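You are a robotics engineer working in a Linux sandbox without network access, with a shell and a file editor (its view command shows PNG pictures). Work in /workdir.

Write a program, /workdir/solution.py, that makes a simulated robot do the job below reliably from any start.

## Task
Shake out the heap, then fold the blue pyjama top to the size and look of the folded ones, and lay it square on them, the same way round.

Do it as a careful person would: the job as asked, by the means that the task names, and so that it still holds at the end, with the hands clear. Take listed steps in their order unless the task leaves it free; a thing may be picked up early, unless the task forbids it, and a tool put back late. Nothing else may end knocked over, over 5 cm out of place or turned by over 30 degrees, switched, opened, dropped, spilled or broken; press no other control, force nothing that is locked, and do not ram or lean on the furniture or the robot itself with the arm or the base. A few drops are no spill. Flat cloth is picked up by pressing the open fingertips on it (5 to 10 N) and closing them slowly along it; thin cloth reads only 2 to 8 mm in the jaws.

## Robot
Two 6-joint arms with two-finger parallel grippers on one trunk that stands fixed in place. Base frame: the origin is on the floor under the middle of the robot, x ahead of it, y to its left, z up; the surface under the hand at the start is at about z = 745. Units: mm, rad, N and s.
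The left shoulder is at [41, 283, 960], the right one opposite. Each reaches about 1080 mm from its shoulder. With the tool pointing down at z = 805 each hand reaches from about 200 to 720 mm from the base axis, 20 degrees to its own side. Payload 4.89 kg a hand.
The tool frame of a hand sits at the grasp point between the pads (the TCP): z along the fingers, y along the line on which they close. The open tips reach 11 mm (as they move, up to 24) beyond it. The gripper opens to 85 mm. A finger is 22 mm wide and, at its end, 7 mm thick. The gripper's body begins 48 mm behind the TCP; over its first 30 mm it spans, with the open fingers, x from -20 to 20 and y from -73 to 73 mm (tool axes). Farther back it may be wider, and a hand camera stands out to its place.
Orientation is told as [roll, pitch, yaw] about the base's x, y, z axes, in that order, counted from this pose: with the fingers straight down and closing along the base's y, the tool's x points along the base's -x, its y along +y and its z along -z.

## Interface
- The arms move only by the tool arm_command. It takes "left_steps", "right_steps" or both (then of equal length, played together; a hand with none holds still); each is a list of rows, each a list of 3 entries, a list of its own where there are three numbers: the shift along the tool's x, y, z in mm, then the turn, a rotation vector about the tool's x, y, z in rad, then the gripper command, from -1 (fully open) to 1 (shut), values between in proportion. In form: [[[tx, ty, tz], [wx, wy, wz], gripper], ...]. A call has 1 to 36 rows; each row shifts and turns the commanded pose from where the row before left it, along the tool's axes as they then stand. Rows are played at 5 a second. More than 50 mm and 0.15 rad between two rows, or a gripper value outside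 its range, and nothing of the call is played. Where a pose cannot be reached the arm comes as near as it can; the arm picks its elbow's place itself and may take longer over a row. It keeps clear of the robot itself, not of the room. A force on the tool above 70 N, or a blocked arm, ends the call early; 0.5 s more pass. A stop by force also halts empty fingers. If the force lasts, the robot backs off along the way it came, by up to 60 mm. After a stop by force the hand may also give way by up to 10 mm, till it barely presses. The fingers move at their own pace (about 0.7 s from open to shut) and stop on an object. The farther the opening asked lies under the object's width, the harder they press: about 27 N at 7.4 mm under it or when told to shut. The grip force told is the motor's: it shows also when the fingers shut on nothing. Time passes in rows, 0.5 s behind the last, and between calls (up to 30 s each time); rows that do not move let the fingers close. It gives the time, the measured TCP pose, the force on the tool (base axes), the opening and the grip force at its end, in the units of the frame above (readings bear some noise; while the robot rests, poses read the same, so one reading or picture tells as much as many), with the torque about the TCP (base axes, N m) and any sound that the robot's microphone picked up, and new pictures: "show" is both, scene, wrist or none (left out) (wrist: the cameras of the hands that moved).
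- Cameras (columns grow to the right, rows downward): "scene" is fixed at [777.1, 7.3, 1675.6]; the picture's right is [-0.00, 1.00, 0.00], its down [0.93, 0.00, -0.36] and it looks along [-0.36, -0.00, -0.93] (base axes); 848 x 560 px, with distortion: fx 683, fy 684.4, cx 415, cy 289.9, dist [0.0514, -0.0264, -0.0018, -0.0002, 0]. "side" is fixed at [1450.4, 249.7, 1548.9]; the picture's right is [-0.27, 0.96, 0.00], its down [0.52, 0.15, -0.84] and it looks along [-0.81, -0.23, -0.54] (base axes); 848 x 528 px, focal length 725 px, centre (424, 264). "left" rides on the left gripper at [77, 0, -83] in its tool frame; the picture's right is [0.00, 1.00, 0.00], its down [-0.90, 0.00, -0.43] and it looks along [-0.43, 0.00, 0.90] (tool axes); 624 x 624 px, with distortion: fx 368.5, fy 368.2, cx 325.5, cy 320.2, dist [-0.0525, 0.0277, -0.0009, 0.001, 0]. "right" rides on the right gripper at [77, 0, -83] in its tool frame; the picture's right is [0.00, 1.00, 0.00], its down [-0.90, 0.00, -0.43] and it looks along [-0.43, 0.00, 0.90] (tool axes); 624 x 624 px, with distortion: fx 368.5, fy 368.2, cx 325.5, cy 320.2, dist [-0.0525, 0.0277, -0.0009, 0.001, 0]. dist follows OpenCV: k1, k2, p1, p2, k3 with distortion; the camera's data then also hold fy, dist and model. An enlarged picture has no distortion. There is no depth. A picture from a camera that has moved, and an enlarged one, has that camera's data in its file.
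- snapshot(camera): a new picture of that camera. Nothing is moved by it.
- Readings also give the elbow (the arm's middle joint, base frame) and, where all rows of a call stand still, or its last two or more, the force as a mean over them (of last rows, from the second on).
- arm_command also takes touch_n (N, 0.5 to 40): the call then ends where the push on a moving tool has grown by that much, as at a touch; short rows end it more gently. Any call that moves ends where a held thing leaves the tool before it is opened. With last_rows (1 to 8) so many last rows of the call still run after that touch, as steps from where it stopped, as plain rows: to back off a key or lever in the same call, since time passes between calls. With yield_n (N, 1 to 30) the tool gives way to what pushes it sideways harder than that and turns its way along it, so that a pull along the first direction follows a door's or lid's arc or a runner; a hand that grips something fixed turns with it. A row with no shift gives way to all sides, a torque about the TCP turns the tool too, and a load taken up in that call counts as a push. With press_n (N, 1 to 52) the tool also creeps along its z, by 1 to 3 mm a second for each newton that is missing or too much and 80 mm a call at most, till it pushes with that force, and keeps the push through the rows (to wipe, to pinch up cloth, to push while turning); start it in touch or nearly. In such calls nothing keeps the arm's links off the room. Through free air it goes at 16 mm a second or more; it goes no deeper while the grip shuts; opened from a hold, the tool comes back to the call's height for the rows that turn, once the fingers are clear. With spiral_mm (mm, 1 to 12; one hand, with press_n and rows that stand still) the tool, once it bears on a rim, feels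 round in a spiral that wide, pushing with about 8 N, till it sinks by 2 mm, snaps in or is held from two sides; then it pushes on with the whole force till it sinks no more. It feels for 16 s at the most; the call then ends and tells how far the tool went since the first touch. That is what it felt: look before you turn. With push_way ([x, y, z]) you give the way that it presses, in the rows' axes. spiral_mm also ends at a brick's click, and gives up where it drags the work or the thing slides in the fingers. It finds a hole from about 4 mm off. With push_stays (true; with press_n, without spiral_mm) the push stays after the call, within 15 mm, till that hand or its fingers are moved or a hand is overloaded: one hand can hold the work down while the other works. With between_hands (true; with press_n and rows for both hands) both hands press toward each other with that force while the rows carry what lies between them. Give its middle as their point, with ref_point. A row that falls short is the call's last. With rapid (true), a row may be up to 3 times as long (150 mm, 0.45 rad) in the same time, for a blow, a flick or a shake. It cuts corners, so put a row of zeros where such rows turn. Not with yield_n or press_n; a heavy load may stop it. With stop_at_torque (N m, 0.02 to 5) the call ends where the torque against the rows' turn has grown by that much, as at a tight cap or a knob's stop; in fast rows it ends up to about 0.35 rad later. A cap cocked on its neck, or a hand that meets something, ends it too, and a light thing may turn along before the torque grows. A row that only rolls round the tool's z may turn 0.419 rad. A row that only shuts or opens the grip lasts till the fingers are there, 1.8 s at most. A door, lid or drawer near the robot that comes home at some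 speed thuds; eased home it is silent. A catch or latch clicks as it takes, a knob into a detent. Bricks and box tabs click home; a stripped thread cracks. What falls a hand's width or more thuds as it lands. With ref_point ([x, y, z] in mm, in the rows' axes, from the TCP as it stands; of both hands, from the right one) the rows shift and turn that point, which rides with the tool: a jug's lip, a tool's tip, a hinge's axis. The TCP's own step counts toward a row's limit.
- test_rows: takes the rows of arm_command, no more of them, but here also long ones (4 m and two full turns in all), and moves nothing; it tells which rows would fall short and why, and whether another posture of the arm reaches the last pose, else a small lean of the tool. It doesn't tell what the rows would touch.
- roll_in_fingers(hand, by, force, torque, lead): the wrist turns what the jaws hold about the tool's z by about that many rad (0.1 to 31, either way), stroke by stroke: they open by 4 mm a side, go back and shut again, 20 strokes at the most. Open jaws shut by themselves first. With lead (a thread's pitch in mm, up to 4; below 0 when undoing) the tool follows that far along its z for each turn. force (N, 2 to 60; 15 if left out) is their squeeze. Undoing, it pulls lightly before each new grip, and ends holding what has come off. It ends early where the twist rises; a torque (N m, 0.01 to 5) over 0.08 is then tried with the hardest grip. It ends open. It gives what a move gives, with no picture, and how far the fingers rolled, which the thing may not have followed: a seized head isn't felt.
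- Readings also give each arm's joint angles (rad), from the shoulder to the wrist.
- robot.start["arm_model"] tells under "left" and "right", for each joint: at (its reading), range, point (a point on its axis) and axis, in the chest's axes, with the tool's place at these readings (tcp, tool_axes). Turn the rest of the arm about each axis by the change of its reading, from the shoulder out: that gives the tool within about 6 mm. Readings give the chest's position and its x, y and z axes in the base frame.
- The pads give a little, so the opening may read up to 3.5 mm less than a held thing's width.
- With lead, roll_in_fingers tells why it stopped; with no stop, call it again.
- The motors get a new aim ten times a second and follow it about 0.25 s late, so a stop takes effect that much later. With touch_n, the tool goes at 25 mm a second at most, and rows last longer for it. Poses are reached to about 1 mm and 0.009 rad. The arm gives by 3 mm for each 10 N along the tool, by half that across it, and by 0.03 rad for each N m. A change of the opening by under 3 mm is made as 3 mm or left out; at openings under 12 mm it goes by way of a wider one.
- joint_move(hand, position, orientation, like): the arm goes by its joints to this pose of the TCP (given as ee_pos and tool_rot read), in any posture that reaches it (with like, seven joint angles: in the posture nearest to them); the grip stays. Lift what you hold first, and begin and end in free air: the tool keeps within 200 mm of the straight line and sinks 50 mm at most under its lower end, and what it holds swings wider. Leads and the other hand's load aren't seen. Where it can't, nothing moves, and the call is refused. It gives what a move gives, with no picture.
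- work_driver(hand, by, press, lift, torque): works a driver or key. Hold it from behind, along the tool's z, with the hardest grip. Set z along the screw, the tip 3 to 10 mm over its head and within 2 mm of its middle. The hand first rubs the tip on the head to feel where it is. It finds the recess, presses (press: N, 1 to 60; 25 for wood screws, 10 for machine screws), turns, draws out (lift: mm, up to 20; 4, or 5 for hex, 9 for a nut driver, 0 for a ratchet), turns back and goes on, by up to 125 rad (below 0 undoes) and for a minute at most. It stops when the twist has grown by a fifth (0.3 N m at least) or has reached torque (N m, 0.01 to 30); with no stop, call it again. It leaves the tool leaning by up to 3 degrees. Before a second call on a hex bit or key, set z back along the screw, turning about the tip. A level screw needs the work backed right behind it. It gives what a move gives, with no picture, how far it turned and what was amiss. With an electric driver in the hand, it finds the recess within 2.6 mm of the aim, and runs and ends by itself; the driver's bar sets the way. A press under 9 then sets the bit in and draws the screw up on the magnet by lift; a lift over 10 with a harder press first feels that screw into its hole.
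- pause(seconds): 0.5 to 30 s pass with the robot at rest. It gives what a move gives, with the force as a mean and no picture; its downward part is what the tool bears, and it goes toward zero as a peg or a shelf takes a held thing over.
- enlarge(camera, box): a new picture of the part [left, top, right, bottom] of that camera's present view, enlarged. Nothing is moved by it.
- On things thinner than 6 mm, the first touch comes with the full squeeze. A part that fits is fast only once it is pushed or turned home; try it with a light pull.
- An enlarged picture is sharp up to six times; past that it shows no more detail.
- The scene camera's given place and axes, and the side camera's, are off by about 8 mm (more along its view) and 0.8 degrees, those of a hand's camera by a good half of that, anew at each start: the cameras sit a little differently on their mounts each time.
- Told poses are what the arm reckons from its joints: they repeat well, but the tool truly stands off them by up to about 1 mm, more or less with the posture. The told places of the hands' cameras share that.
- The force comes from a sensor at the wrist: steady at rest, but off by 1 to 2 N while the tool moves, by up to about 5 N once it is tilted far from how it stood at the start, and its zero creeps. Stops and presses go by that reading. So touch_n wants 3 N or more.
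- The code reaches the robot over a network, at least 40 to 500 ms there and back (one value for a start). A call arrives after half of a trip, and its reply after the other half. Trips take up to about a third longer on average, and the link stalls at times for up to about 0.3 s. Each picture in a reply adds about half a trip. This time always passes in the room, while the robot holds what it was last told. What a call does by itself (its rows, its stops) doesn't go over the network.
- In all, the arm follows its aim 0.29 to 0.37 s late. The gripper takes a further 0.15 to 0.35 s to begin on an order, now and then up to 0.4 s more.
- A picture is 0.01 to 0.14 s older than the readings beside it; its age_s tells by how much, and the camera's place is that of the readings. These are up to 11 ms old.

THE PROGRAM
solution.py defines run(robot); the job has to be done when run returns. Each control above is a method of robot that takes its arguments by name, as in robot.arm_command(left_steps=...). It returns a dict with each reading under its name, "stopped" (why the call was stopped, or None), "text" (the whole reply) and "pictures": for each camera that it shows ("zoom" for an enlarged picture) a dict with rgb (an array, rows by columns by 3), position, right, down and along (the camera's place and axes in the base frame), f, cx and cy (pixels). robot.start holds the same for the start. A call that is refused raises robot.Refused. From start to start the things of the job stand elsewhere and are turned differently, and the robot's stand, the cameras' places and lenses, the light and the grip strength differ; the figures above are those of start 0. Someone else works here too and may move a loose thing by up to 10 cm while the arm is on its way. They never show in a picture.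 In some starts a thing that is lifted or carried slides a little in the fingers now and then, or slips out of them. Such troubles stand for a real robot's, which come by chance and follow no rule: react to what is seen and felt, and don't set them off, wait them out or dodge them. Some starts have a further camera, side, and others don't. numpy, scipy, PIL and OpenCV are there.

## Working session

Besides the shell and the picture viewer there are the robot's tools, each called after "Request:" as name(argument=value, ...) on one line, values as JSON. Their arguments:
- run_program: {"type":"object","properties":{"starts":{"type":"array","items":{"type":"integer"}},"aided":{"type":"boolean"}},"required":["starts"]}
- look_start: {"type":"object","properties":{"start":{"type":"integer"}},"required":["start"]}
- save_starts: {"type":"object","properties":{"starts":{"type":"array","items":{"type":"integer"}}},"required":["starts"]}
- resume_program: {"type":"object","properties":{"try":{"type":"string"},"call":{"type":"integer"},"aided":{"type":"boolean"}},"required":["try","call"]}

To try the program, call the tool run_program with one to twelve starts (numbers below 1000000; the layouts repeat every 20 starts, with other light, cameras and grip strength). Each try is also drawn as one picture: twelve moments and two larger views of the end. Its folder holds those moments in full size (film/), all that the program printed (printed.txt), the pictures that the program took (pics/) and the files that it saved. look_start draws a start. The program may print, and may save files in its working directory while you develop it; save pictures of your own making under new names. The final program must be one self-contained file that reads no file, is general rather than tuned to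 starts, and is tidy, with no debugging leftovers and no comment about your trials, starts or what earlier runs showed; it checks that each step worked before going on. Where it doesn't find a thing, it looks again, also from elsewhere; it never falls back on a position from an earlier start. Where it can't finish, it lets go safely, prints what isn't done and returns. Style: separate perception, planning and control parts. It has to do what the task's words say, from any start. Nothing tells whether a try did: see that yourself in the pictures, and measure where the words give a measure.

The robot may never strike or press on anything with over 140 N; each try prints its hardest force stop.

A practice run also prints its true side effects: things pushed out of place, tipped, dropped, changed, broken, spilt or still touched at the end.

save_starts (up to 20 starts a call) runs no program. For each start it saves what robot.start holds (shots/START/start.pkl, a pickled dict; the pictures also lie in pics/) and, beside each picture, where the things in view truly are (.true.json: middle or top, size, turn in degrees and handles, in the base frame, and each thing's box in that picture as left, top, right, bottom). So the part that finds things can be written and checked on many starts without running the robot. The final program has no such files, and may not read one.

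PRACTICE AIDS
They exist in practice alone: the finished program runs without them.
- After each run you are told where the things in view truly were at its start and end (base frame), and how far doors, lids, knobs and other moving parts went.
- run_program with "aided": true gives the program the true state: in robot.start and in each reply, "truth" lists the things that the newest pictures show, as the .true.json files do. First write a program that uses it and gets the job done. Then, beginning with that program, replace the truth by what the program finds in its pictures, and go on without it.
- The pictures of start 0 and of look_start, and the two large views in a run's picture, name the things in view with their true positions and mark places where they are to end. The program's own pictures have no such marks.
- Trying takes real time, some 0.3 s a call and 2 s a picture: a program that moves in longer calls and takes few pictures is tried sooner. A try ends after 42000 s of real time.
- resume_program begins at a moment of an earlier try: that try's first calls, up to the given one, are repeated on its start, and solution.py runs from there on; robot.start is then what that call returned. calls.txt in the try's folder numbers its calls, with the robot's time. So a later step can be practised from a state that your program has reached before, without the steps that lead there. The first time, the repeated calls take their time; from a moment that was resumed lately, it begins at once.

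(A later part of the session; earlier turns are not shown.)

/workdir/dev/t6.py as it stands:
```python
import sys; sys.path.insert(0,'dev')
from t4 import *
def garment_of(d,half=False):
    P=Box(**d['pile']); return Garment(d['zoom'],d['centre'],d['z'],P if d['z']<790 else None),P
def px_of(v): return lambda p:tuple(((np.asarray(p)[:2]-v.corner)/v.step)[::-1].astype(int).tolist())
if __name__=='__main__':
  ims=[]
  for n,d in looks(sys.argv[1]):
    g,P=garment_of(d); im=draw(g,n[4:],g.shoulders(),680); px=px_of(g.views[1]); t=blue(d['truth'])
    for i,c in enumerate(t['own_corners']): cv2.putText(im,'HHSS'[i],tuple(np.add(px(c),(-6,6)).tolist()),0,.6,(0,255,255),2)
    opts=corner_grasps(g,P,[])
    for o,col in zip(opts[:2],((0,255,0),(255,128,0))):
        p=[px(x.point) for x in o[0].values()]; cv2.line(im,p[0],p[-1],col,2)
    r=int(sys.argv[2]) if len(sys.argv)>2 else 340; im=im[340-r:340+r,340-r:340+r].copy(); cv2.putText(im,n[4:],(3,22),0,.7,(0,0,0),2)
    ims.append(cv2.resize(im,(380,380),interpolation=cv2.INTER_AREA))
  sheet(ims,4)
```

```bash
cd /workdir; cat dev/t7.py; cat dev/t8.py; cat dev/t9.py; cat dev/aid.py; cat dev/p2.py; for k in 120 122 132 134 136 138 141 144 153 155 157 159; do echo "== $k"; cat runs/012_start$k/log.txt | cut -c1-200 | head -40; done | head -250
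```

```text
"half / stack sheets, drawn in the garment's or the pile's frame"
import sys; sys.path.insert(0,'dev')
from t6 import *
def turned(v,f,a0,a1,w,s):
    g=f.point(np.arange(a0,a1,1/s)[:,None],np.arange(-w,w,1/s)); c,r,_=project(v.picture,at_height(g,v.z))
    return np.ascontiguousarray(cv2.remap(np.asarray(v.picture['rgb']),c.astype('f4'),r.astype('f4'),cv2.INTER_CUBIC)[:,:,::-1]),(lambda p:tuple(((f.local(np.asarray(p,float))-[a0,-w])*s)[::-1].round().astype(int).tolist()))
if __name__=='__main__':
  ims=[]; both=len(sys.argv)>3
  for n,d in looks(sys.argv[1]):
    g,P=garment_of(d); t=blue(d['truth']); fr=g.front(); stack='stack' in n; T=pile_for(n)
    for v in g.views[0 if both else 1:]:
        if stack: f=T; im,px=turned(v,f,-160,160,160,1.5); cv2.polylines(im,[np.array([px(c) for c in T.corners()])],True,(0,0,255),1)
        else:
            f=fr[0] if fr else Frame(g.centre-[130,0],0.); im,px=turned(v,f,-90,390,240,1.); cv2.line(im,px(f.point(0,-115)),px(f.point(0,115)),(255,0,255),1); cv2.line(im,px(f.point(223,-150)),px(f.point(223,150)),(255,0,255),1)
        for i,c in enumerate(t['own_corners']+[t['neck']]): cv2.putText(im,'HHSSN'[i],tuple(np.add(px(c),(-5,5)).tolist()),0,.45,(0,255,255),1)
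        if stack:
            cv2.polylines(im,[np.array([px(c) for c in t['corners']])],True,(0,200,0),1)
        cv2.putText(im,n[9:],(3,20),0,.6,(0,0,0),2); ims.append(im)
    print(n,'corners',f.local(np.array(t['corners'])).round().astype(int).tolist(),'neck',f.local(np.array(t['neck'])).round(),'top',t['top_z'],'c',f.local(np.array(t['centre'])).round(),t['lies_open'],*([('print',T.local(fr[0].origin).round(),round(fr[0].axis-T.axis,1),'out',P.distance(fr[1]).max().round(),'pile',T.local(P.origin).round(),round(P.axis-T.axis,1))] if stack and fr else []))
  sheet(ims,int(sys.argv[2]))
"rows of looks per run, with the grasps that were taken"
import sys,re; sys.path.insert(0,'dev')
from t6 import *
rows=[]; N=int(sys.argv[2]); size=int(sys.argv[3])
for k in sys.argv[4:]:
    run=f'{sys.argv[1]}_start{k}'; L=open(f'runs/{run}/log.txt').read().split('\n'); ims=[]
    for n,d in looks(run+'/*look.pkl'):
        t=blue(d['truth'])
        if t['lies_open']<0.25 and not os.environ.get('HEAP'): continue
        g,P=garment_of(d); im=draw(g,'',g.shoulders(),680); px=px_of(g.views[1])
        for i,c in enumerate(t['own_corners']+[t['neck']]): cv2.putText(im,'HHSSN'[i],tuple(np.add(px(c),(-8,8)).tolist()),0,.9,(0,255,255),2)
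        i=[j for j,l in enumerate(L) if l.startswith(n.split('/')[1])][0]; tk=[l for l in L[i:i+4] if l.startswith('TAKE')]
        if tk: p=[px(np.array(x[0],float)) for x in eval(tk[0][5:]).values()]; cv2.line(im,p[0],p[-1],(0,128,255),3)
        im=im[50:630,50:630].copy(); cv2.putText(im,f"{k}/{n.split('/')[1][:2]} {g.openness:.2f}",(3,570),0,1,(0,0,0),5); cv2.putText(im,f"{k}/{n.split('/')[1][:2]} {g.openness:.2f}",(3,570),0,1,(255,255,255),2)
        ims.append(cv2.resize(im,(size,size),interpolation=cv2.INTER_AREA))
    rows+=ims
sheet(rows,N)
"numbers of the half folds in the print's frame"
import sys,re; sys.path.insert(0,'dev')
from t6 import *
for pat in sys.argv[1:]:
  for n,d in looks(pat):
    t=blue(d['truth']); P=pile_for(n)
    g=Garment([d['zoom'][h] for h in HANDS] if isinstance(d['zoom'],dict) else d['zoom'],np.array(t['centre'][:2]),759,P); fr=g.front()
    if not fr: print(n,'no print'); continue
    f=fr[0]; o=f.local(fr[1]); r=bottom_edge(o,105); I=lambda x:np.round(x).astype(int).tolist()
    top=lambda a,b:o[(o[:,1]>a)&(o[:,1]<b),0].min()
    print(n[:-5],'axis',round(f.axis),'fold %.0f %.2f %.0f'%r,'top',I([top(-100,-80),top(-65,-35),top(-10,10),top(35,65),top(80,100)]),'H',I(f.local(np.array(t['own_corners'][:2]))),'S',I(f.local(np.array(t['own_corners'][2:]))),'N',I(f.local(np.array(t['neck']))),t['top_z'])


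import os,pickle,time,json
T0=time.time(); LOG=open('log.txt','a'); STATE={'n':0,'truth':None}
def startno(): return int(os.getcwd().split('start')[-1].split('_')[0])
def log(*a): print(*a,file=LOG,flush=True)
def rnd(x): return np.round(x).astype(int).tolist()
def top(truth): return ([t for t in truth or [] if t['name'].startswith('blue')] or [None])[0]
def wrapm(cls,name,after=None,before=None):
    f=getattr(cls,name)
    def g(s,*a,**k):
        if before: before(s,*a,**k)
        r=f(s,*a,**k)
        if after: after(s,r,*a,**k)
        return r
    setattr(cls,name,g)
_cmd=Hands.command
def _command(s,rows,**o):
    try: _cmd(s,rows,**o)
    finally:
        l=s.reading; log('   t',l['time_s'],round(time.time()-T0),len(next(iter(rows.values()))),*[k for k in o if k!='push_way'],*[f"{h[0]}:{rnd(l[h+'_ee_pos'])} F{l[h+'_ft_force']} w{l[h+'_grip_width']} f{l[h+'_finger_force']}" for h in rows],(l['stopped'] or '')[:90])
Hands.command=_command
def dump(name,**d):
    STATE['n']+=1; name='%02d_%s'%(STATE['n'],name); pickle.dump(dict(d,truth=STATE['truth']),open(name+'.pkl','wb')); return name
class Spy:
    def __init__(s,r): s.r=r; s.Refused=r.Refused; s.start=r.start
    def arm_command(s,**k): return s.r.arm_command(**k)
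    def pause(s,**k): return s.r.pause(**k)
    def enlarge(s,**k): return s.r.enlarge(**k)
    def snapshot(s,**k):
        r=s.r.snapshot(**k)
        if r.get('truth'): STATE['truth']=list({t['name']+str(t.get('centre',[0,0,0])[2]>766 and 'yaw' in t):t for t in (STATE['truth'] or [])+r['truth']}.values())
        return r
def _view(s,r,*a): s.last=r; s.all=getattr(s,'all',[])+r
wrapm(Eyes,'view',_view)
def _zoom(s,r,*a): s.zoom=r
wrapm(Eyes,'close_ups',_zoom)
def box(b): return b and (rnd(b.origin),round(b.axis,1),round(b.length),round(b.width),round(b.top))
wrapm(Eyes,'survey',lambda s,r:log(dump('survey',pictures=s.all),'table',box(s.table),'pile',box(s.pile),'heap',rnd(r)))
wrapm(Eyes,'check_pile',lambda s,r:log(dump('pile',zoom=s.zoom,pile=vars(s.pile)) if STATE['n']<2 else 'pile',box(s.pile)))
def _garment(s,g,place=None,radius=None,z=None):
    if g is None: return log('no garment')
    t=top(STATE['truth']); sh=g.shoulders(); f=g.front(); f=f and f[0]
    log(dump('look' if z is None and place is not None else 'half' if place is not None else 'stack',zoom=s.zoom,centre=g.views[0].corner+340,z=g.views[0].z,pile=vars(s.pile),table=vars(s.table)),'open %.2f'%g.openness,'shoulders',sh and (rnd(sh.frame.origin),round(sh.frame.axis),sh.face_up,round(sh.misfit,1)),'print',f and (rnd(f.origin),round(f.axis)))
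    if t: log('   truth',json.dumps({k:v for k,v in t.items() if k not in('name','box')}))
wrapm(Eyes,'find_garment',_garment); wrapm(Eyes,'see_stack',_garment)
wrapm(Hands,'take',before=lambda s,g,r:log('TAKE',{h:(rnd(x.point),round(x.closing),round(r[1][-1][h].yaw),rnd(r[1][-1][h].lean)) for h,x in g.items()}))
def _follow(s,route,*a,**k):
    if s.holding(): log('   route',[{h[0]:(rnd(st[h].point),round(st[h].yaw),rnd(st[h].lean)) for h in s.holding()} for st in route[1:]])
wrapm(Hands,'follow',before=_follow)
for n in ('spread','fold_bottom','stack','take_off_pile','set_down'): wrapm(Job,n,before=lambda s,*a,n=n:log('STEP',n,[x for x in a if not isinstance(x,(Shoulders,HalfFold,dict))]))
_mhf=measure_half_fold
def measure_half_fold(*a):
    s=_mhf(*a); log('HALF fold %.0f collar %.0f hem %.0f slope %.2f'%(s.fold,s.collar,s.hem,s.slope),a[1]); return s
_print=print
def print(*a,**k):
    _print(*a,**k)
    if 'file' not in k: log('PRINT',*a)
_run=run
def run(robot):
    try: _run(Spy(robot))
    except StopIteration: log('stopped by plan')
MOST_STACKINGS=1; TIME_LIMIT=190
FAR_INSET=20. if startno()//20%2 else 33.
== 120
   t 2.4 7 8 l:[555, 110, 1335] F[0.2, 0.8, 0.2] w38.0 f0.1 r:[554, -110, 1335] F[-0.3, -0.4, -0.3] w38.4 f0.0 
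   t 4.5 16 5 l:[722, 111, 1319] F[-0.5, 0.3, -0.3] w38.0 f0.1 r:[722, -111, 1319] F[-0.4, -0.1, -0.1] w38.4 f0.1 
   t 8.2 32 8 l:[474, 133, 1144] F[-0.2, 0.2, -0.4] w38.0 f0.1 r:[473, -80, 1144] F[-0.2, 0.2, -0.5] w38.4 f0.1 
   t 10.4 44 6 l:[700, 129, 1132] F[0.7, 0.7, -0.1] w38.0 f0.1 r:[700, -75, 1134] F[-0.3, -0.4, -0.1] w38.4 f0.1 
01_survey table ([975, -105], np.float64(45.0), 786, 1098, 745) pile ([523, 33], np.float64(38.7), 214, 180, 781) heap [732, -218]
   t 13.2 56 4 l:[589, 128, 1151] F[0.4, 0.9, 0.3] w38.0 f0.1 r:[589, -79, 1151] F[0.3, 0.0, -0.1] w38.4 f0.1 
02_pile ([521, 32], np.float64(40.0), 215, 180, 781)
   t 16.5 71 7 l:[763, -60, 1132] F[-0.1, 1.0, -0.5] w38.0 f0.1 r:[764, -267, 1127] F[-0.6, 0.1, -0.2] w38.4 f0.0 
03_look open 0.18 shoulders None print None
   truth {"centre": [728.0, -218.0, 777.0], "corners": [[800.0, -292.0, 756.0], [774.0, -102.0, 757.0], [665.0, -126.0, 751.0], [711.0, -338.0, 749.0]], "top_z": 853.0, "own_corners": [[799.0, -268.0,
TAKE {'left': ([754, -118], 60, -30, [0, 0]), 'right': ([718, -317], -109, -4, [0, 0])}
   t 19.8 87 8 l:[755, -118, 828] F[0.1, 0.2, 0.7] w38.0 f0.2 r:[717, -318, 827] F[-0.2, -0.1, 0.4] w38.4 f0.1 
   t 22.7 191 11 touch_n l:[754, -117, 777] F[0.6, 0.5, 0.8] w38.0 f0.2 r:[719, -317, 778] F[-0.3, -0.3, 0.5] w38.4 f0.0 
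   t 24.1 281 3 press_n l:[754, -118, 771] F[-0.8, 0.1, 4.6] w38.4 f0.6 r:[719, -317, 772] F[-1.1, -0.1, 7.1] w38.8 f0.6 
   t 27.2 487 2 press_n l:[755, -118, 772] F[-0.7, 0.2, 8.2] w4.0 f35.2 r:[719, -317, 774] F[-0.4, 1.2, 8.5] w3.6 f36.2 
STEP spread [None, 278.0, 460.0]
   route [{'l': ([767, -74, 875], -30, [0, 0]), 'r': ([732, -274, 875], -4, [0, 0])}, {'l': ([818, 100, 1140], -30, [6, -6]), 'r': ([782, -100, 1140], -4, [6, 0])}]
   t 30.2 630 10 l:[815, 99, 1160] F[-0.7, 0.2, -0.4] w4.0 f35.4 r:[781, -99, 1157] F[-0.2, 0.0, -0.6] w3.6 f36.1 
   t 35.3 868 27 touch_n l:[833, 195, 1159] F[-0.2, -2.0, -0.8] w4.0 f36.2 r:[766, -195, 1158] F[0.3, 2.1, -0.2] w3.6 f35.6 stopped in row 23 (right hand): the force on the tool changed by as much as 
   t 37.9 985 8 rapid l:[827, 190, 1158] F[-1.2, -0.1, -0.5] w4.0 f35.2 r:[763, -188, 1160] F[0.3, 1.0, -0.5] w3.6 f35.7 
   route [{'l': ([697, 236, 1095], -25, [6, 0]), 'r': ([664, -145, 1095], 1, [0, 0])}, {'l': ([772, 229, 1035], -25, [0, 0]), 'r': ([738, -152, 1035], 1, [0, 0])}, {'l': ([1075, 202, 771], -25, [30, -
   t 42.1 1211 16 l:[1064, 208, 787] F[-1.7, -0.4, -0.6] w4.0 f35.8 r:[1034, -182, 790] F[-0.4, 0.3, 0.0] w3.6 f36.1 
   t 43.7 1281 1 l:[1064, 208, 788] F[-1.5, 0.1, -0.9] w30.0 f0.0 r:[1034, -182, 789] F[-0.3, -0.8, 0.1] w29.6 f0.0 
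   t 45.4 1332 4 l:[1043, 222, 883] F[-1.0, 0.6, -1.2] w30.0 f0.1 r:[1016, -186, 889] F[-0.2, -0.6, -0.4] w29.6 f0.1 
   t 48.7 1345 13 l:[587, 128, 1150] F[0.4, 1.1, -0.3] w30.0 f0.1 r:[588, -81, 1152] F[-0.2, -0.2, -0.2] w29.6 f0.0 
pile ([521, 32], np.float64(39.7), 217, 180, 781)
   t 51.5 1362 6 l:[720, 130, 1303] F[-0.9, 0.6, -0.4] w30.0 f0.0 r:[719, -95, 1304] F[-0.1, -0.4, -0.6] w29.6 f0.0 
04_look open 0.56 shoulders None print ([939, 34], -18)
   truth {"centre": [998.0, -5.0, 753.0], "corners": [[1084.0, -201.0, 753.0], [1093.0, 215.0, 748.0], [840.0, 152.0, 753.0], [836.0, -152.0, 750.0]], "top_z": 780.0, "own_corners": [[838.0, -142.0, 7
TAKE {'left': ([855, 135], 126, 36, [0, 0]), 'right': ([851, -141], -134, -44, [0, 0])}
   t 55.7 1385 12 l:[855, 135, 828] F[0.7, 0.3, 0.5] w38.0 f0.1 r:[852, -139, 827] F[-0.1, -0.4, 0.5] w37.6 f0.1 
   t 58.6 1430 11 touch_n l:[856, 136, 777] F[0.4, -0.1, -0.1] w38.0 f0.2 r:[852, -141, 778] F[0.2, -0.2, 0.5] w37.6 f0.1 
   t 60.0 1494 3 press_n l:[856, 136, 770] F[-0.5, 0.2, 3.8] w38.0 f0.5 r:[852, -141, 770] F[-0.3, -0.2, 3.3] w37.6 f0.6 
   t 61.3 1557 3 press_n l:[856, 136, 769] F[-0.5, 0.4, 7.5] w38.0 f0.7 r:[852, -140, 770] F[-0.5, 0.0, 7.8] w38.0 f0.9 
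   t 64.7 1732 2 press_n l:[856, 134, 771] F[1.2, -1.0, 8.6] w3.6 f35.7 r:[852, -140, 771] F[1.1, 1.6, 7.2] w3.6 f36.2 
STEP spread [385.0, 230.0, 320.0]
   route [{'l': ([845, 135, 875], 36, [0, 0]), 'r': ([842, -139, 875], -45, [0, 0])}, {'l': ([802, 137, 1155], 36, [6, 0]), 'r': ([798, -137, 1155], -45, [6, 0])}]
   t 67.2 1833 9 l:[800, 136, 1172] F[0.5, -0.7, -0.6] w3.6 f35.9 r:[796, -137, 1173] F[-0.1, 0.8, -0.1] w3.6 f35.9 
   t 68.6 1879 5 touch_n l:[800, 142, 1174] F[0.4, -2.6, -0.6] w3.6 f35.7 r:[796, -143, 1172] F[-0.3, 2.8, -0.1] w3.6 f36.1 stopped in row 4 (right hand): the force on the tool changed by as much as w
   t 70.2 1959 4 rapid l:[796, 138, 1172] F[-0.6, -0.6, -0.8] w3.6 f36.0 r:[791, -137, 1174] F[-0.3, 0.8, 0.2] w3.6 f36.0 
== 122
   t 2.4 8 8 l:[554, 110, 1335] F[0.5, 0.9, -0.8] w38.1 f0.0 r:[554, -110, 1335] F[-0.5, -0.6, -0.5] w38.1 f0.2 
   t 4.8 19 5 l:[722, 111, 1318] F[0.2, -0.7, -0.1] w38.1 f0.0 r:[722, -112, 1318] F[-0.1, -1.3, 0.5] w38.1 f0.0 
   t 8.7 34 8 l:[492, 139, 1145] F[0.6, -0.5, -0.4] w38.1 f0.1 r:[492, -74, 1145] F[0.1, -1.2, 0.3] w38.1 f0.0 
   t 11.1 46 6 l:[718, 136, 1132] F[0.2, 0.9, -0.6] w38.1 f0.0 r:[719, -70, 1134] F[-0.9, 0.1, 0.1] w38.1 f0.1 
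01_survey table ([972, -107], np.float64(45.0), 780, 1098, 745) pile ([545, 24], np.float64(53.1), 215, 180, 780) heap [742, -211]
   t 14.0 59 4 l:[610, 121, 1150] F[0.8, 0.3, -0.4] w38.1 f0.1 r:[610, -85, 1151] F[-0.2, -0.4, 0.2] w38.1 f0.1 
02_pile ([543, 23], np.float64(53.4), 216, 180, 780)
   t 17.4 75 6 l:[741, -53, 1135] F[1.2, 0.5, -0.9] w38.1 f0.0 r:[741, -263, 1130] F[-0.3, -0.7, 0.0] w38.1 f0.0 
03_look open 0.19 shoulders None print None
   truth {"centre": [743.0, -206.0, 777.0], "corners": [[806.0, -298.0, 751.0], [760.0, -86.0, 749.0], [670.0, -132.0, 756.0], [697.0, -322.0, 757.0]], "top_z": 853.0, "own_corners": [[672.0, -156.0, 
TAKE {'left': ([750, -110], 73, -17, [0, 0]), 'right': ([712, -306], -122, -17, [0, 0])}
   t 21.0 122 8 l:[750, -111, 827] F[-0.2, 0.1, 0.2] w38.1 f0.1 r:[712, -307, 826] F[-0.4, 0.2, 0.1] w38.1 f0.0 
   t 24.1 255 11 touch_n l:[750, -110, 778] F[-0.1, 0.3, 0.9] w38.1 f0.0 r:[712, -306, 778] F[-0.4, 0.3, 0.6] w38.1 f0.1 
   t 25.4 347 3 press_n l:[751, -110, 772] F[0.1, 0.7, 4.0] w38.1 f0.1 r:[712, -306, 770] F[0.0, 0.5, 0.8] w38.1 f0.1 
   t 26.8 434 3 press_n l:[751, -110, 771] F[-0.9, 0.5, 7.0] w38.4 f0.7 r:[712, -306, 769] F[-1.7, 1.0, 6.7] w38.4 f0.5 
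   t 33.8 892 2 press_n l:[750, -111, 773] F[-0.7, -1.9, 8.2] w5.9 f18.1 r:[712, -306, 771] F[0.6, 1.5, 6.3] w4.5 f8.5 
STEP spread [None, 278.0, 460.0]
   route [{'l': ([764, -69, 875], -17, [0, 0]), 'r': ([726, -264, 875], -17, [0, 0])}, {'l': ([819, 98, 1140], -17, [6, -6]), 'r': ([781, -98, 1140], -17, [6, 0])}]
   t 36.8 1048 10 l:[815, 100, 1158] F[-0.1, -0.5, -0.6] w5.9 f17.9 r:[780, -96, 1158] F[-0.2, -0.4, -0.3] w3.9 f7.4 
   t 42.0 1298 27 touch_n l:[833, 196, 1158] F[-0.4, -1.7, -0.5] w5.9 f17.6 r:[762, -194, 1158] F[0.4, 0.7, -0.3] w3.9 f8.0 stopped in row 23 (right hand): the force on the tool changed by as much as 
   t 44.8 1458 8 rapid l:[827, 188, 1157] F[-0.3, -1.4, 0.0] w5.9 f17.1 r:[762, -190, 1158] F[-0.1, 0.2, 0.4] w3.9 f7.6 
   route [{'l': ([677, 135, 1095], -11, [6, 0]), 'r': ([644, -245, 1095], -12, [0, 0])}, {'l': ([752, 129, 1035], -11, [0, 0]), 'r': ([718, -251, 1035], -12, [0, 0])}, {'l': ([1055, 102, 771], -11, [3
   t 49.0 1721 16 l:[1044, 104, 787] F[-0.3, -1.2, 0.4] w5.6 f17.9 r:[1015, -277, 790] F[-0.1, -0.6, 0.2] w3.9 f7.5 
< truncated lines 178-234 >
... 86.8 2378 7 touch_n l:[819, 144, 1173] F[0.0, -2.6, -1.1] w2.8 f5.0 r:[890, -148, 1172] F[0.9, 2.6, -0.5] w3.2 f31.8 stopped in row 6 (right hand): the force on the tool changed by as much as was
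   t 88.7 2438 4 rapid l:[817, 142, 1172] F[0.5, -0.9, -1.6] w2.5 f5.7 r:[884, -144, 1169] F[1.0, 1.5, -1.6] w3.2 f32.1 
== 134
   t 2.7 8 9 l:[554, 110, 1335] F[0.0, -0.5, -0.5] w38.3 f0.1 r:[554, -109, 1335] F[0.2, 0.2, -0.4] w38.1 f0.1 
   t 5.8 20 5 l:[722, 111, 1319] F[0.8, -0.5, 0.9] w38.3 f0.0 r:[722, -112, 1319] F[0.5, 0.0, -0.6] w38.1 f0.1 
   t 10.1 37 8 l:[469, 143, 1145] F[1.7, -1.0, 0.2] w38.3 f0.0 r:[469, -69, 1145] F[1.1, 0.5, -0.8] w38.1 f0.1 
   t 13.1 51 6 l:[696, 140, 1132] F[-0.8, -1.1, -0.6] w38.3 f0.1 r:[697, -65, 1135] F[-0.9, 1.1, 0.5] w38.1 f0.1 
01_survey table ([970, -100], np.float64(45.0), 786, 1110, 745) pile ([520, 39], np.float64(52.3), 216, 181, 780) heap [733, -205]
   t 17.3 67 4 l:[587, 133, 1152] F[0.5, -0.7, 0.0] w38.3 f0.0 r:[586, -73, 1151] F[0.0, 0.7, -0.2] w38.1 f0.0 
02_pile ([520, 38], np.float64(51.7), 216, 182, 780)
   t 22.9 89 7 l:[764, -50, 1132] F[1.1, -1.0, 0.7] w38.3 f0.1 r:[764, -258, 1128] F[0.3, 0.4, -0.3] w38.1 f0.1 
03_look open 0.19 shoulders None print None
   truth {"centre": [743.0, -206.0, 777.0], "corners": [[806.0, -298.0, 751.0], [760.0, -86.0, 749.0], [670.0, -132.0, 756.0], [697.0, -322.0, 757.0]], "top_z": 853.0, "own_corners": [[672.0, -156.0, 
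TAKE {'left': ([747, -105], 72, -18, [0, 0]), 'right': ([706, -305], -122, -17, [0, 0])}
   t 27.6 110 8 l:[746, -104, 826] F[0.0, 0.0, -0.2] w38.3 f0.1 r:[705, -305, 827] F[-0.1, -0.1, -0.1] w38.1 f0.1 
   t 30.9 212 11 touch_n l:[747, -106, 778] F[0.0, -0.1, -0.1] w38.3 f0.2 r:[707, -304, 778] F[-0.4, 0.1, 0.5] w38.1 f0.0 
   t 32.5 300 3 press_n l:[748, -106, 772] F[-0.8, 0.3, 5.5] w38.9 f0.7 r:[706, -305, 770] F[-0.3, 0.4, 1.1] w38.1 f0.0 
   t 34.1 390 3 press_n l:[747, -106, 772] F[0.8, -0.3, 6.4] w38.9 f1.6 r:[706, -304, 770] F[-1.6, 0.4, 6.9] w38.3 f0.6 
   t 37.1 569 2 press_n l:[747, -106, 774] F[0.7, -1.4, 6.9] w4.3 f27.0 r:[707, -304, 771] F[0.8, 0.2, 5.8] w3.5 f27.0 
STEP spread [None, 278.0, 460.0]
   route [{'l': ([762, -65, 875], -18, [0, 0]), 'r': ([721, -264, 875], -17, [0, 0])}, {'l': ([820, 99, 1140], -18, [6, -6]), 'r': ([780, -99, 1140], -17, [0, 6])}]
   t 41.0 759 10 l:[819, 102, 1157] F[0.9, -0.5, -0.5] w4.1 f26.9 r:[780, -104, 1159] F[-0.1, 0.4, -0.6] w3.5 f27.3 
   t 46.5 993 25 touch_n l:[840, 202, 1158] F[0.0, -2.5, -0.4] w4.1 f27.0 r:[760, -206, 1158] F[0.1, 2.5, -0.2] w3.5 f26.7 stopped in row 23 (right hand): the force on the tool changed by as much as w
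   t 50.3 1158 8 rapid l:[834, 198, 1157] F[1.2, -1.5, 0.9] w4.1 f26.3 r:[759, -200, 1157] F[0.4, 1.2, -0.5] w3.5 f27.1 
   route [{'l': ([694, 250, 1095], -22, [6, 0]), 'r': ([590, -139, 1095], -21, [0, 0])}, {'l': ([766, 230, 1035], -22, [0, 0]), 'r': ([662, -158, 1035], -21, [0, 0])}, {'l': ([1061, 151, 771], -22, [3
   t 54.8 1395 17 l:[1051, 156, 788] F[1.3, -2.2, 1.5] w4.1 f26.9 r:[956, -236, 792] F[0.6, 1.3, -0.4] w3.5 f26.4 
   t 56.5 1491 1 l:[1051, 156, 788] F[2.1, -0.6, 1.4] w30.0 f0.1 r:[956, -236, 792] F[0.0, 0.3, -0.5] w29.7 f0.0 
   t 58.2 1530 4 l:[1029, 164, 885] F[2.2, -1.0, 0.9] w30.0 f0.1 r:[952, -237, 895] F[0.2, -0.4, -0.3] w29.7 f0.1 
   t 61.7 1543 12 l:[586, 133, 1150] F[0.5, -1.1, -0.5] w30.0 f0.1 r:[587, -74, 1152] F[-0.3, 0.8, -0.1] w29.7 f0.0 
pile ([520, 38], np.float64(51.8), 216, 182, 780)
   t 66.6 1570 6 l:[723, 109, 1318] F[1.3, -0.7, 0.5] w30.0 f0.0 r:[723, -114, 1318] F[0.5, 0.2, -0.6] w29.7 f0.0 
04_look open 0.65 shoulders None print ([1154, -22], 176)
   truth {"centre": [950.0, -2.0, 752.0], "corners": [[988.0, -253.0, 747.0], [1102.0, 135.0, 769.0], [807.0, 200.0, 747.0], [724.0, -102.0, 751.0]], "top_z": 782.0, "own_corners": [[807.0, 200.0, 747
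TAKE {'left': ([810, 182], 121, 31, [0, 0]), 'right': ([734, -84], -148, -58, [0, 0])}
   t 72.6 1601 12 l:[809, 181, 827] F[0.4, -0.4, -0.1] w38.1 f0.3 r:[736, -85, 827] F[-0.1, 0.0, 0.2] w37.5 f0.0 
   t 75.8 1624 11 touch_n l:[809, 182, 777] F[0.3, 0.1, -0.2] w38.1 f0.0 r:[735, -84, 777] F[0.0, 0.3, 0.2] w37.5 f0.1 
   t 77.3 1664 3 press_n l:[810, 181, 770] F[0.4, 0.6, 2.0] w38.1 f0.1 r:[735, -84, 770] F[-0.3, 0.0, 1.9] w37.5 f0.2 
   t 78.9 1732 3 press_n l:[810, 181, 770] F[-0.1, 0.4, 6.3] w38.3 f0.6 r:[735, -84, 770] F[-0.6, 0.0, 5.9] w38.1 f0.6 
   t 86.1 2073 2 press_n l:[810, 180, 771] F[0.6, -2.7, 7.2] w2.7 f12.3 r:[735, -83, 771] F[-0.4, 1.8, 6.4] w3.2 f26.8 
STEP spread [385.0, 230.0, 320.0]
   route [{'l': ([815, 171, 875], 31, [0, 0]), 'r': ([741, -93, 875], -58, [0, 0])}, {'l': ([837, 132, 1155], 31, [12, 0]), 'r': ([763, -132, 1155], -58, [0, 0])}]
   t 88.9 2199 9 l:[836, 132, 1173] F[0.8, -0.8, -0.5] w2.7 f12.4 r:[764, -131, 1174] F[-0.1, 0.7, -0.7] w3.2 f26.8 
   t 90.8 2264 5 touch_n l:[840, 142, 1172] F[-0.2, -3.2, -0.2] w2.7 f11.8 r:[760, -141, 1173] F[0.6, 2.7, -0.4] w3.2 f27.3 stopped in row 5 (right hand): the force on the tool changed by as much as w
== 136
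   t 2.4 7 8 l:[554, 109, 1334] F[0.1, 0.1, 0.1] w38.0 f0.2 r:[554, -110, 1335] F[0.1, -0.9, -0.6] w37.6 f0.0 
   t 4.4 17 5 l:[722, 113, 1319] F[0.9, -0.9, 0.5] w38.3 f0.1 r:[721, -111, 1318] F[-0.4, -0.5, -0.3] w37.6 f0.1 
   t 8.0 32 7 l:[558, 74, 1145] F[0.9, -0.3, 0.6] w38.3 f0.1 r:[559, -140, 1145] F[0.6, -0.4, -0.7] w37.6 f0.0 
   t 9.9 44 5 l:[717, 71, 1150] F[-0.6, 1.1, -0.6] w38.0 f0.1 r:[717, -136, 1149] F[-0.1, -0.6, 0.0] w37.6 f0.0 
01_survey table ([998, -120], np.float64(45.0), 798, 1044, 745) pile ([615, -50], np.float64(34.7), 216, 177, 782) heap [783, -245]
   t 12.1 54 2 l:[680, 66, 1152] F[-0.1, 0.6, 0.1] w38.3 f0.0 r:[680, -141, 1151] F[0.1, 0.0, 0.2] w37.6 f0.0 
02_pile ([614, -49], np.float64(35.0), 215, 178, 782)
   t 15.6 70 5 l:[749, -76, 1131] F[0.1, 0.0, -0.3] w38.3 f0.0 r:[749, -288, 1127] F[-0.2, -0.3, -0.4] w37.6 f0.1 
03_look open 0.19 shoulders None print None
   truth {"centre": [778.0, -241.0, 777.0], "corners": [[841.0, -333.0, 751.0], [795.0, -122.0, 749.0], [706.0, -167.0, 756.0], [733.0, -358.0, 757.0]], "top_z": 853.0, "own_corners": [[707.0, -192.0,
TAKE {'left': ([793, -145], 73, -17, [4, -1]), 'right': ([761, -346], -120, -15, [0, 0])}
   t 19.7 124 8 l:[789, -146, 827] F[0.3, -0.5, 0.5] w38.3 f0.1 r:[761, -347, 827] F[-0.3, 0.1, 0.3] w37.6 f0.0 
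   t 22.6 239 11 touch_n l:[792, -144, 777] F[-0.2, -0.4, 0.2] w38.3 f0.0 r:[762, -346, 777] F[-0.2, -0.6, 0.0] w37.6 f0.1 
   t 23.9 322 3 press_n l:[792, -145, 772] F[-1.1, 0.2, 7.1] w38.9 f0.5 r:[762, -346, 772] F[-1.8, -0.7, 6.5] w38.0 f0.1 
   t 30.6 736 2 press_n l:[792, -145, 774] F[0.3, -1.5, 7.5] w5.9 f12.7 r:[762, -345, 773] F[-0.1, 0.9, 7.6] w4.0 f28.0 
STEP spread [None, 278.0, 460.0]
   route [{'l': ([814, -97, 875], -17, [6, 0]), 'r': ([783, -296, 875], -14, [0, 0])}, {'l': ([896, 100, 1140], -17, [18, -12]), 'r': ([864, -100, 1140], -14, [12, 12])}]
   t 33.6 897 10 l:[890, 104, 1157] F[0.5, -1.3, 0.0] w4.9 f27.5 r:[862, -104, 1156] F[0.4, -0.7, -0.6] w3.6 f27.9 
   t 38.4 1119 25 touch_n l:[904, 196, 1157] F[0.1, -3.0, -0.2] w4.9 f27.8 r:[850, -195, 1157] F[-0.1, 2.2, -0.2] w3.6 f28.0 stopped in row 21 (right hand): the force on the tool changed by as much as
   t 41.1 1251 8 rapid l:[899, 190, 1155] F[1.1, -3.3, 0.7] w4.9 f27.9 r:[847, -191, 1156] F[0.4, 0.6, -0.9] w3.6 f27.5 
   route [{'l': ([832, 516, 1096], -53, [6, 0]), 'r': ([564, 248, 1096], -51, [6, 6])}, {'l': ([885, 463, 1036], -53, [0, 0]), 'r': ([617, 195, 1036], -51, [0, 0])}, {'l': ([1092, 256, 771], -53, [36,
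   t 46.9 1607 25 l:[1078, 254, 787] F[0.4, -2.3, 1.0] w4.3 f28.2 r:[826, -13, 791] F[0.1, 0.1, -0.1] w3.6 f28.4 
   t 48.4 1692 1 l:[1077, 256, 786] F[1.5, -2.0, 1.2] w30.4 f0.0 r:[826, -12, 791] F[-0.5, -0.1, -0.2] w29.5 f0.1 
   t 49.9 1751 4 l:[1052, 256, 881] F[1.5, -2.2, 0.7] w30.4 f0.1 r:[825, -12, 896] F[0.3, -0.1, -0.8] w29.5 f0.1 
   t 53.0 1762 12 l:[678, 68, 1150] F[0.3, 0.9, -0.7] w30.4 f0.1 r:[679, -140, 1149] F[0.5, -0.2, -0.9] w29.5 f0.0 
pile ([614, -49], np.float64(35.3), 216, 178, 782)
   t 55.9 1779 7 l:[666, 276, 1304] F[0.9, -1.3, 0.3] w30.4 f0.1 r:[666, 53, 1305] F[0.5, -0.9, -0.7] w29.5 f0.0 
04_look open 0.63 shoulders None print ([1114, 81], 154)
   truth {"centre": [913.0, 190.0, 752.0], "corners": [[834.0, -42.0, 755.0], [1113.0, 259.0, 764.0], [882.0, 432.0, 747.0], [668.0, 205.0, 751.0]], "top_z": 776.0, "own_corners": [[882.0, 432.0, 747.
TAKE {'left': ([887, 406], 94, 4, [0, 0]), 'right': ([702, 204], -177, 93, [0, 0])}
   t 60.5 1798 15 l:[886, 408, 828] F[-0.1, 0.2, -0.1] w38.3 f0.1 r:[702, 204, 827] F[-0.8, -0.4, -0.4] w37.6 f0.1 
   t 63.4 1826 11 touch_n l:[887, 406, 778] F[0.3, -0.1, -0.2] w38.3 f0.1 r:[702, 204, 778] F[-0.7, 0.6, -0.7] w37.6 f0.0 
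   t 64.7 1864 3 press_n l:[887, 406, 770] F[-0.4, -0.1, 2.9] w38.3 f0.4 r:[702, 204, 771] F[-1.0, -0.7, 3.5] w38.0 f0.8 
   t 66.0 1936 3 press_n l:[888, 406, 770] F[-1.3, -0.2, 6.7] w38.9 f0.6 r:[702, 204, 770] F[-1.2, -1.1, 6.3] w38.0 f0.7 
   t 72.9 2276 2 press_n l:[888, 406, 771] F[-0.8, 0.0, 6.3] w3.6 f10.3 r:[702, 205, 772] F[0.9, 0.1, 6.3] w4.0 f9.2 
STEP spread [385.0, 230.0, 320.0]
   route [{'l': ([905, 345, 875], 5, [0, 0]), 'r': ([720, 144, 875], 93, [0, 0])}, {'l': ([968, 105, 1155], 7, [30, -18]), 'r': ([792, -105, 1155], 95, [6, 0])}]
   t 76.2 2386 11 l:[957, 111, 1168] F[0.1, -1.9, -0.2] w3.2 f9.6 r:[791, -106, 1172] F[0.3, 0.5, -0.8] w4.0 f8.0 
   t 78.5 2472 16 touch_n l:[961, 115, 1168] F[-1.0, -4.1, -0.4] w3.2 f9.5 r:[786, -112, 1172] F[1.6, 1.8, -1.0] w4.0 f7.5 stopped in row 8 (left hand): the force on the tool changed by as much as was
   t 80.1 2529 4 rapid l:[954, 114, 1164] F[0.9, -2.8, 0.6] w3.2 f9.2 r:[786, -109, 1171] F[0.1, 0.3, -0.7] w4.0 f8.3 
== 138
   t 2.7 7 9 l:[554, 109, 1335] F[-0.1, 0.5, 0.7] w38.0 f0.1 r:[555, -109, 1335] F[0.6, -0.9, 0.1] w38.0 f0.0 
   t 6.1 20 5 l:[722, 112, 1319] F[0.0, -0.9, 0.5] w38.0 f0.2 r:[722, -111, 1318] F[1.2, 0.9, 0.5] w38.0 f0.1 
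   t 10.7 39 7 l:[542, 100, 1145] F[-0.2, -0.4, 1.2] w38.0 f0.0 r:[542, -114, 1144] F[1.4, 0.8, 1.0] w38.0 f0.1 
   t 14.2 55 6 l:[734, 95, 1144] F[-0.6, 0.2, 0.3] w38.0 f0.1 r:[734, -110, 1144] F[0.5, -0.8, 0.1] w38.0 f0.0 
01_survey table ([1008, -139], np.float64(45.0), 798, 1002, 745) pile ([599, -26], np.float64(52.0), 214, 178, 782) heap [813, -278]
   t 17.8 69 3 l:[665, 84, 1150] F[-0.6, 0.3, 0.3] w38.0 f0.0 r:[665, -123, 1149] F[0.4, -0.4, -0.1] w38.0 f0.1 
02_pile ([599, -27], np.float64(50.8), 215, 178, 782)
   t 23.1 91 6 l:[778, -102, 1134] F[0.4, 0.0, 0.4] w38.0 f0.0 r:[780, -313, 1129] F[0.5, 0.6, 0.3] w38.0 f0.0 
03_look open 0.17 shoulders None print None
   truth {"centre": [814.0, -271.0, 777.0], "corners": [[874.0, -374.0, 748.0], [880.0, -206.0, 751.0], [751.0, -183.0, 749.0], [732.0, -358.0, 750.0]], "top_z": 855.0, "own_corners": [[851.0, -247.0,
TAKE {'left': ([784, -183], 99, -6, [12, -1]), 'right': ([753, -349], -160, 110, [0, 0])}
   t 29.8 144 16 l:[780, -183, 825] F[0.2, 0.1, 1.3] w38.0 f0.1 r:[754, -350, 827] F[-0.2, -0.2, 0.2] w38.0 f0.1 
   t 33.4 331 11 touch_n l:[780, -183, 781] F[-0.2, 0.4, 4.1] w38.4 f0.3 r:[753, -348, 779] F[0.2, -0.3, 0.7] w38.0 f0.5 stopped in row 11 (left hand): the force on the tool changed by as much as was 
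   t 34.9 419 3 press_n l:[780, -183, 780] F[-0.6, 0.5, 5.2] w38.4 f0.1 r:[754, -348, 775] F[-0.4, 0.1, 7.2] w38.0 f0.4 
   t 38.7 659 2 press_n l:[781, -184, 781] F[-0.7, -0.6, 8.1] w4.8 f26.5 r:[754, -348, 776] F[0.1, -0.4, 7.6] w4.0 f43.4 
STEP spread [None, 278.0, 460.0]
   route [{'l': ([803, -131, 875], -6, [6, -6]), 'r': ([772, -295, 875], 110, [0, 0])}, {'l': ([876, 82, 1140], -6, [18, -6]), 'r': ([844, -82, 1140], 110, [12, 6])}]
   t 41.9 883 10 l:[868, 85, 1157] F[0.0, -0.9, 0.5] w4.0 f43.3 r:[840, -83, 1157] F[0.6, 1.4, -0.2] w3.6 f43.6 
   t 46.1 1207 30 touch_n l:[882, 153, 1158] F[-0.3, -2.3, 0.0] w4.0 f44.3 r:[829, -150, 1158] F[1.0, 2.3, 0.1] w3.6 f44.1 stopped in row 16 (left hand): the force on the tool changed by as much as wa
   t 49.0 1365 8 rapid l:[877, 149, 1156] F[0.6, -0.6, 0.3] w4.0 f43.5 r:[825, -146, 1156] F[1.2, 1.8, 1.3] w3.6 f44.0 
   route [{'l': ([575, -320, 1185], 49, [12, -24]), 'r': ([780, -525, 1185], 129, [6, 0])}, {'l': ([628, -267, 1125], 49, [12, -18]), 'r': ([833, -472, 1125], 134, [0, 0])}, {'l': ([881, -15, 783], 49
   t 56.0 1873 29 l:[879, -14, 790] F[0.2, -0.9, 1.7] w3.6 f43.8 r:[1074, -218, 788] F[0.5, 3.0, 1.4] w3.6 f44.0 
   t 57.6 2005 1 l:[878, -15, 790] F[-0.3, -0.3, 0.8] w29.6 f0.0 r:[1074, -217, 788] F[1.1, 2.7, 0.8] w30.4 f0.0 
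   t 59.4 2066 4 l:[874, -15, 894] F[0.7, -0.2, 0.1] w29.6 f0.1 r:[1049, -218, 883] F[1.6, 2.5, 0.8] w30.4 f0.1 
   t 64.6 2080 21 l:[665, 84, 1152] F[-0.5, -0.4, 0.7] w29.6 f0.0 r:[664, -126, 1152] F[0.2, -0.4, -0.1] w30.4 f0.1 
pile ([599, -27], np.float64(50.7), 215, 178, 782)
   t 70.8 2103 6 l:[669, -65, 1305] F[0.4, -0.3, 0.3] w29.6 f0.1 r:[670, -290, 1302] F[1.4, 1.0, 0.3] w30.4 f0.1 
04_look open 0.50 shoulders None print None
   truth {"centre": [900.0, -121.0, 756.0], "corners": [[1111.0, -210.0, 755.0], [856.0, 20.0, 773.0], [700.0, -133.0, 747.0], [816.0, -310.0, 750.0]], "top_z": 790.0, "own_corners": [[721.0, -119.0, 
TAKE {'left': ([833, 10], 126, 36, [0, 0]), 'right': ([820, -289], -106, -16, [0, 0])}
   t 77.8 2128 12 l:[831, 9, 827] F[0.1, 0.2, 0.4] w37.6 f0.0 r:[819, -289, 827] F[-0.2, -0.4, -0.5] w38.4 f0.1 
   t 81.1 2199 11 touch_n l:[834, 10, 777] F[-0.5, -0.6, 2.0] w37.6 f0.2 r:[820, -289, 777] F[-0.1, -0.2, -0.1] w38.4 f0.1 
   t 82.7 2254 3 press_n l:[834, 10, 775] F[-1.0, 0.5, 4.5] w37.6 f0.4 r:[820, -289, 770] F[-0.7, 0.3, 3.6] w38.8 f0.6 
   t 90.1 2614 2 press_n l:[834, 10, 775] F[0.5, -0.3, 6.2] w4.4 f27.1 r:[821, -289, 772] F[0.5, 1.9, 8.6] w3.6 f12.0 
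STEP spread [None, 278.0, 460.0]
   route [{'l': ([840, 38, 875], 36, [0, 0]), 'r': ([828, -261, 875], -16, [0, 0])}, {'l': ([866, 149, 1140], 36, [12, -6]), 'r': ([854, -149, 1140], -16, [12, 0])}]
   t 92.9 2743 9 l:[864, 151, 1158] F[0.7, -1.3, -0.3] w4.4 f26.9 r:[851, -148, 1155] F[0.8, 0.7, -0.9] w3.6 f11.4 
   t 96.9 2888 17 touch_n l:[866, 212, 1159] F[0.0, -2.1, 0.5] w4.4 f26.7 r:[850, -211, 1158] F[0.6, 2.4, -0.8] w3.6 f12.3 stopped in row 16 (left hand): the force on the tool changed by as much as wa
   t 99.9 2997 8 rapid l:[862, 205, 1157] F[0.4, -1.5, 0.1] w4.4 f27.1 r:[846, -208, 1158] F[1.7, 2.2, 0.3] w3.6 f11.6 
   route [{'l': ([629, -78, 1095], 54, [6, 0]), 'r': ([735, -473, 1095], 2, [6, 0])}, {'l': ([702, -58, 1035], 54, [0, 0]), 'r': ([807, -454, 1035], 2, [0, 0])}, {'l': ([996, 20, 771], 54, [24, -12]),
== 141
   t 2.3 6 7 l:[554, 109, 1335] F[0.6, 0.5, -0.9] w38.0 f0.1 r:[554, -110, 1335] F[-1.2, -0.6, -0.2] w38.0 f0.0 
   t 5.4 19 5 l:[721, 112, 1319] F[0.6, 0.4, -0.2] w38.0 f0.1 r:[722, -111, 1318] F[-0.2, -1.0, -0.8] w38.0 f0.0 
   t 9.8 38 7 l:[533, 74, 1144] F[1.0, -0.2, -0.6] w38.0 f0.0 r:[533, -139, 1144] F[0.9, -0.7, -0.8] w38.0 f0.1 
```

```bash
cd /workdir; python3 dev/t7.py '012_*/*stack.pkl' 4
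```

```text
012_start120/07_stack corners [[120, -68], [109, 87], [-80, 98], [-89, -99]] neck [-97.   6.] top 832.0 c [14.  1.] 0.28 ('print', array([-111.,    8.]), -1.1, 'out', np.float64(9.0), 'pile', array([ 2., -1.]), np.float64(0.5))
012_start122/07_stack corners [[-93, -89], [113, -78], [97, 89], [-94, 92]] neck [-115.    5.] top 824.0 c [6. 2.] 0.28 ('print', array([-93.,  13.]), 0.4, 'out', np.float64(8.0), 'pile', array([1., 2.]), np.float64(0.0))
012_start134/07_stack corners [[-113, -72], [88, -78], [99, 93], [-108, 101]] neck [-118.   22.] top 824.0 c [-4. 11.] 0.29 ('print', array([-100.,   33.]), -3.2, 'out', np.float64(18.0), 'pile', array([1., 9.]), np.float64(0.1))
012_start136/07_stack corners [[136, -88], [133, 83], [-59, 76], [-62, -97]] neck [-0.  5.] top 852.0 c [33. -5.] 0.25 ('print', array([-83.,   2.]), -1.3, 'out', np.float64(28.0), 'pile', array([ 6., -5.]), np.float64(0.6))
012_start141/07_stack corners [[156, -69], [101, 94], [-65, 90], [-45, -93]] neck [-32.   0.] top 849.0 c [40. -5.] 0.25 ('print', array([-104.,   -9.]), 4.1, 'out', np.float64(34.0), 'pile', array([-2.,  1.]), np.float64(0.3))
012_start144/07_stack corners [[101, -92], [118, 91], [-83, 91], [-94, -96]] neck [-112.    1.] top 829.0 c [11. -2.] 0.3 ('print', array([-98.,   5.]), 0.4, 'out', np.float64(10.0), 'pile', array([ 0., -1.]), np.float64(0.8))
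012_start155/07_stack corners [[-82, -93], [103, -83], [105, 91], [-75, 93]] neck [-89.  -0.] top 835.0 c [13. -1.] 0.28 ('print', array([-103.,    8.]), -0.6, 'out', np.float64(9.0), 'pile', array([4., 1.]), np.float64(-0.4))
012_start157/09_stack corners [[132, -80], [122, 84], [-78, 90], [-91, -85]] neck [-98. -13.] top 825.0 c [25. -1.] 0.28 ('print', array([-85.,  -7.]), 2.3, 'out', np.float64(25.0), 'pile', array([ 4., -3.]), np.float64(1.6))
```

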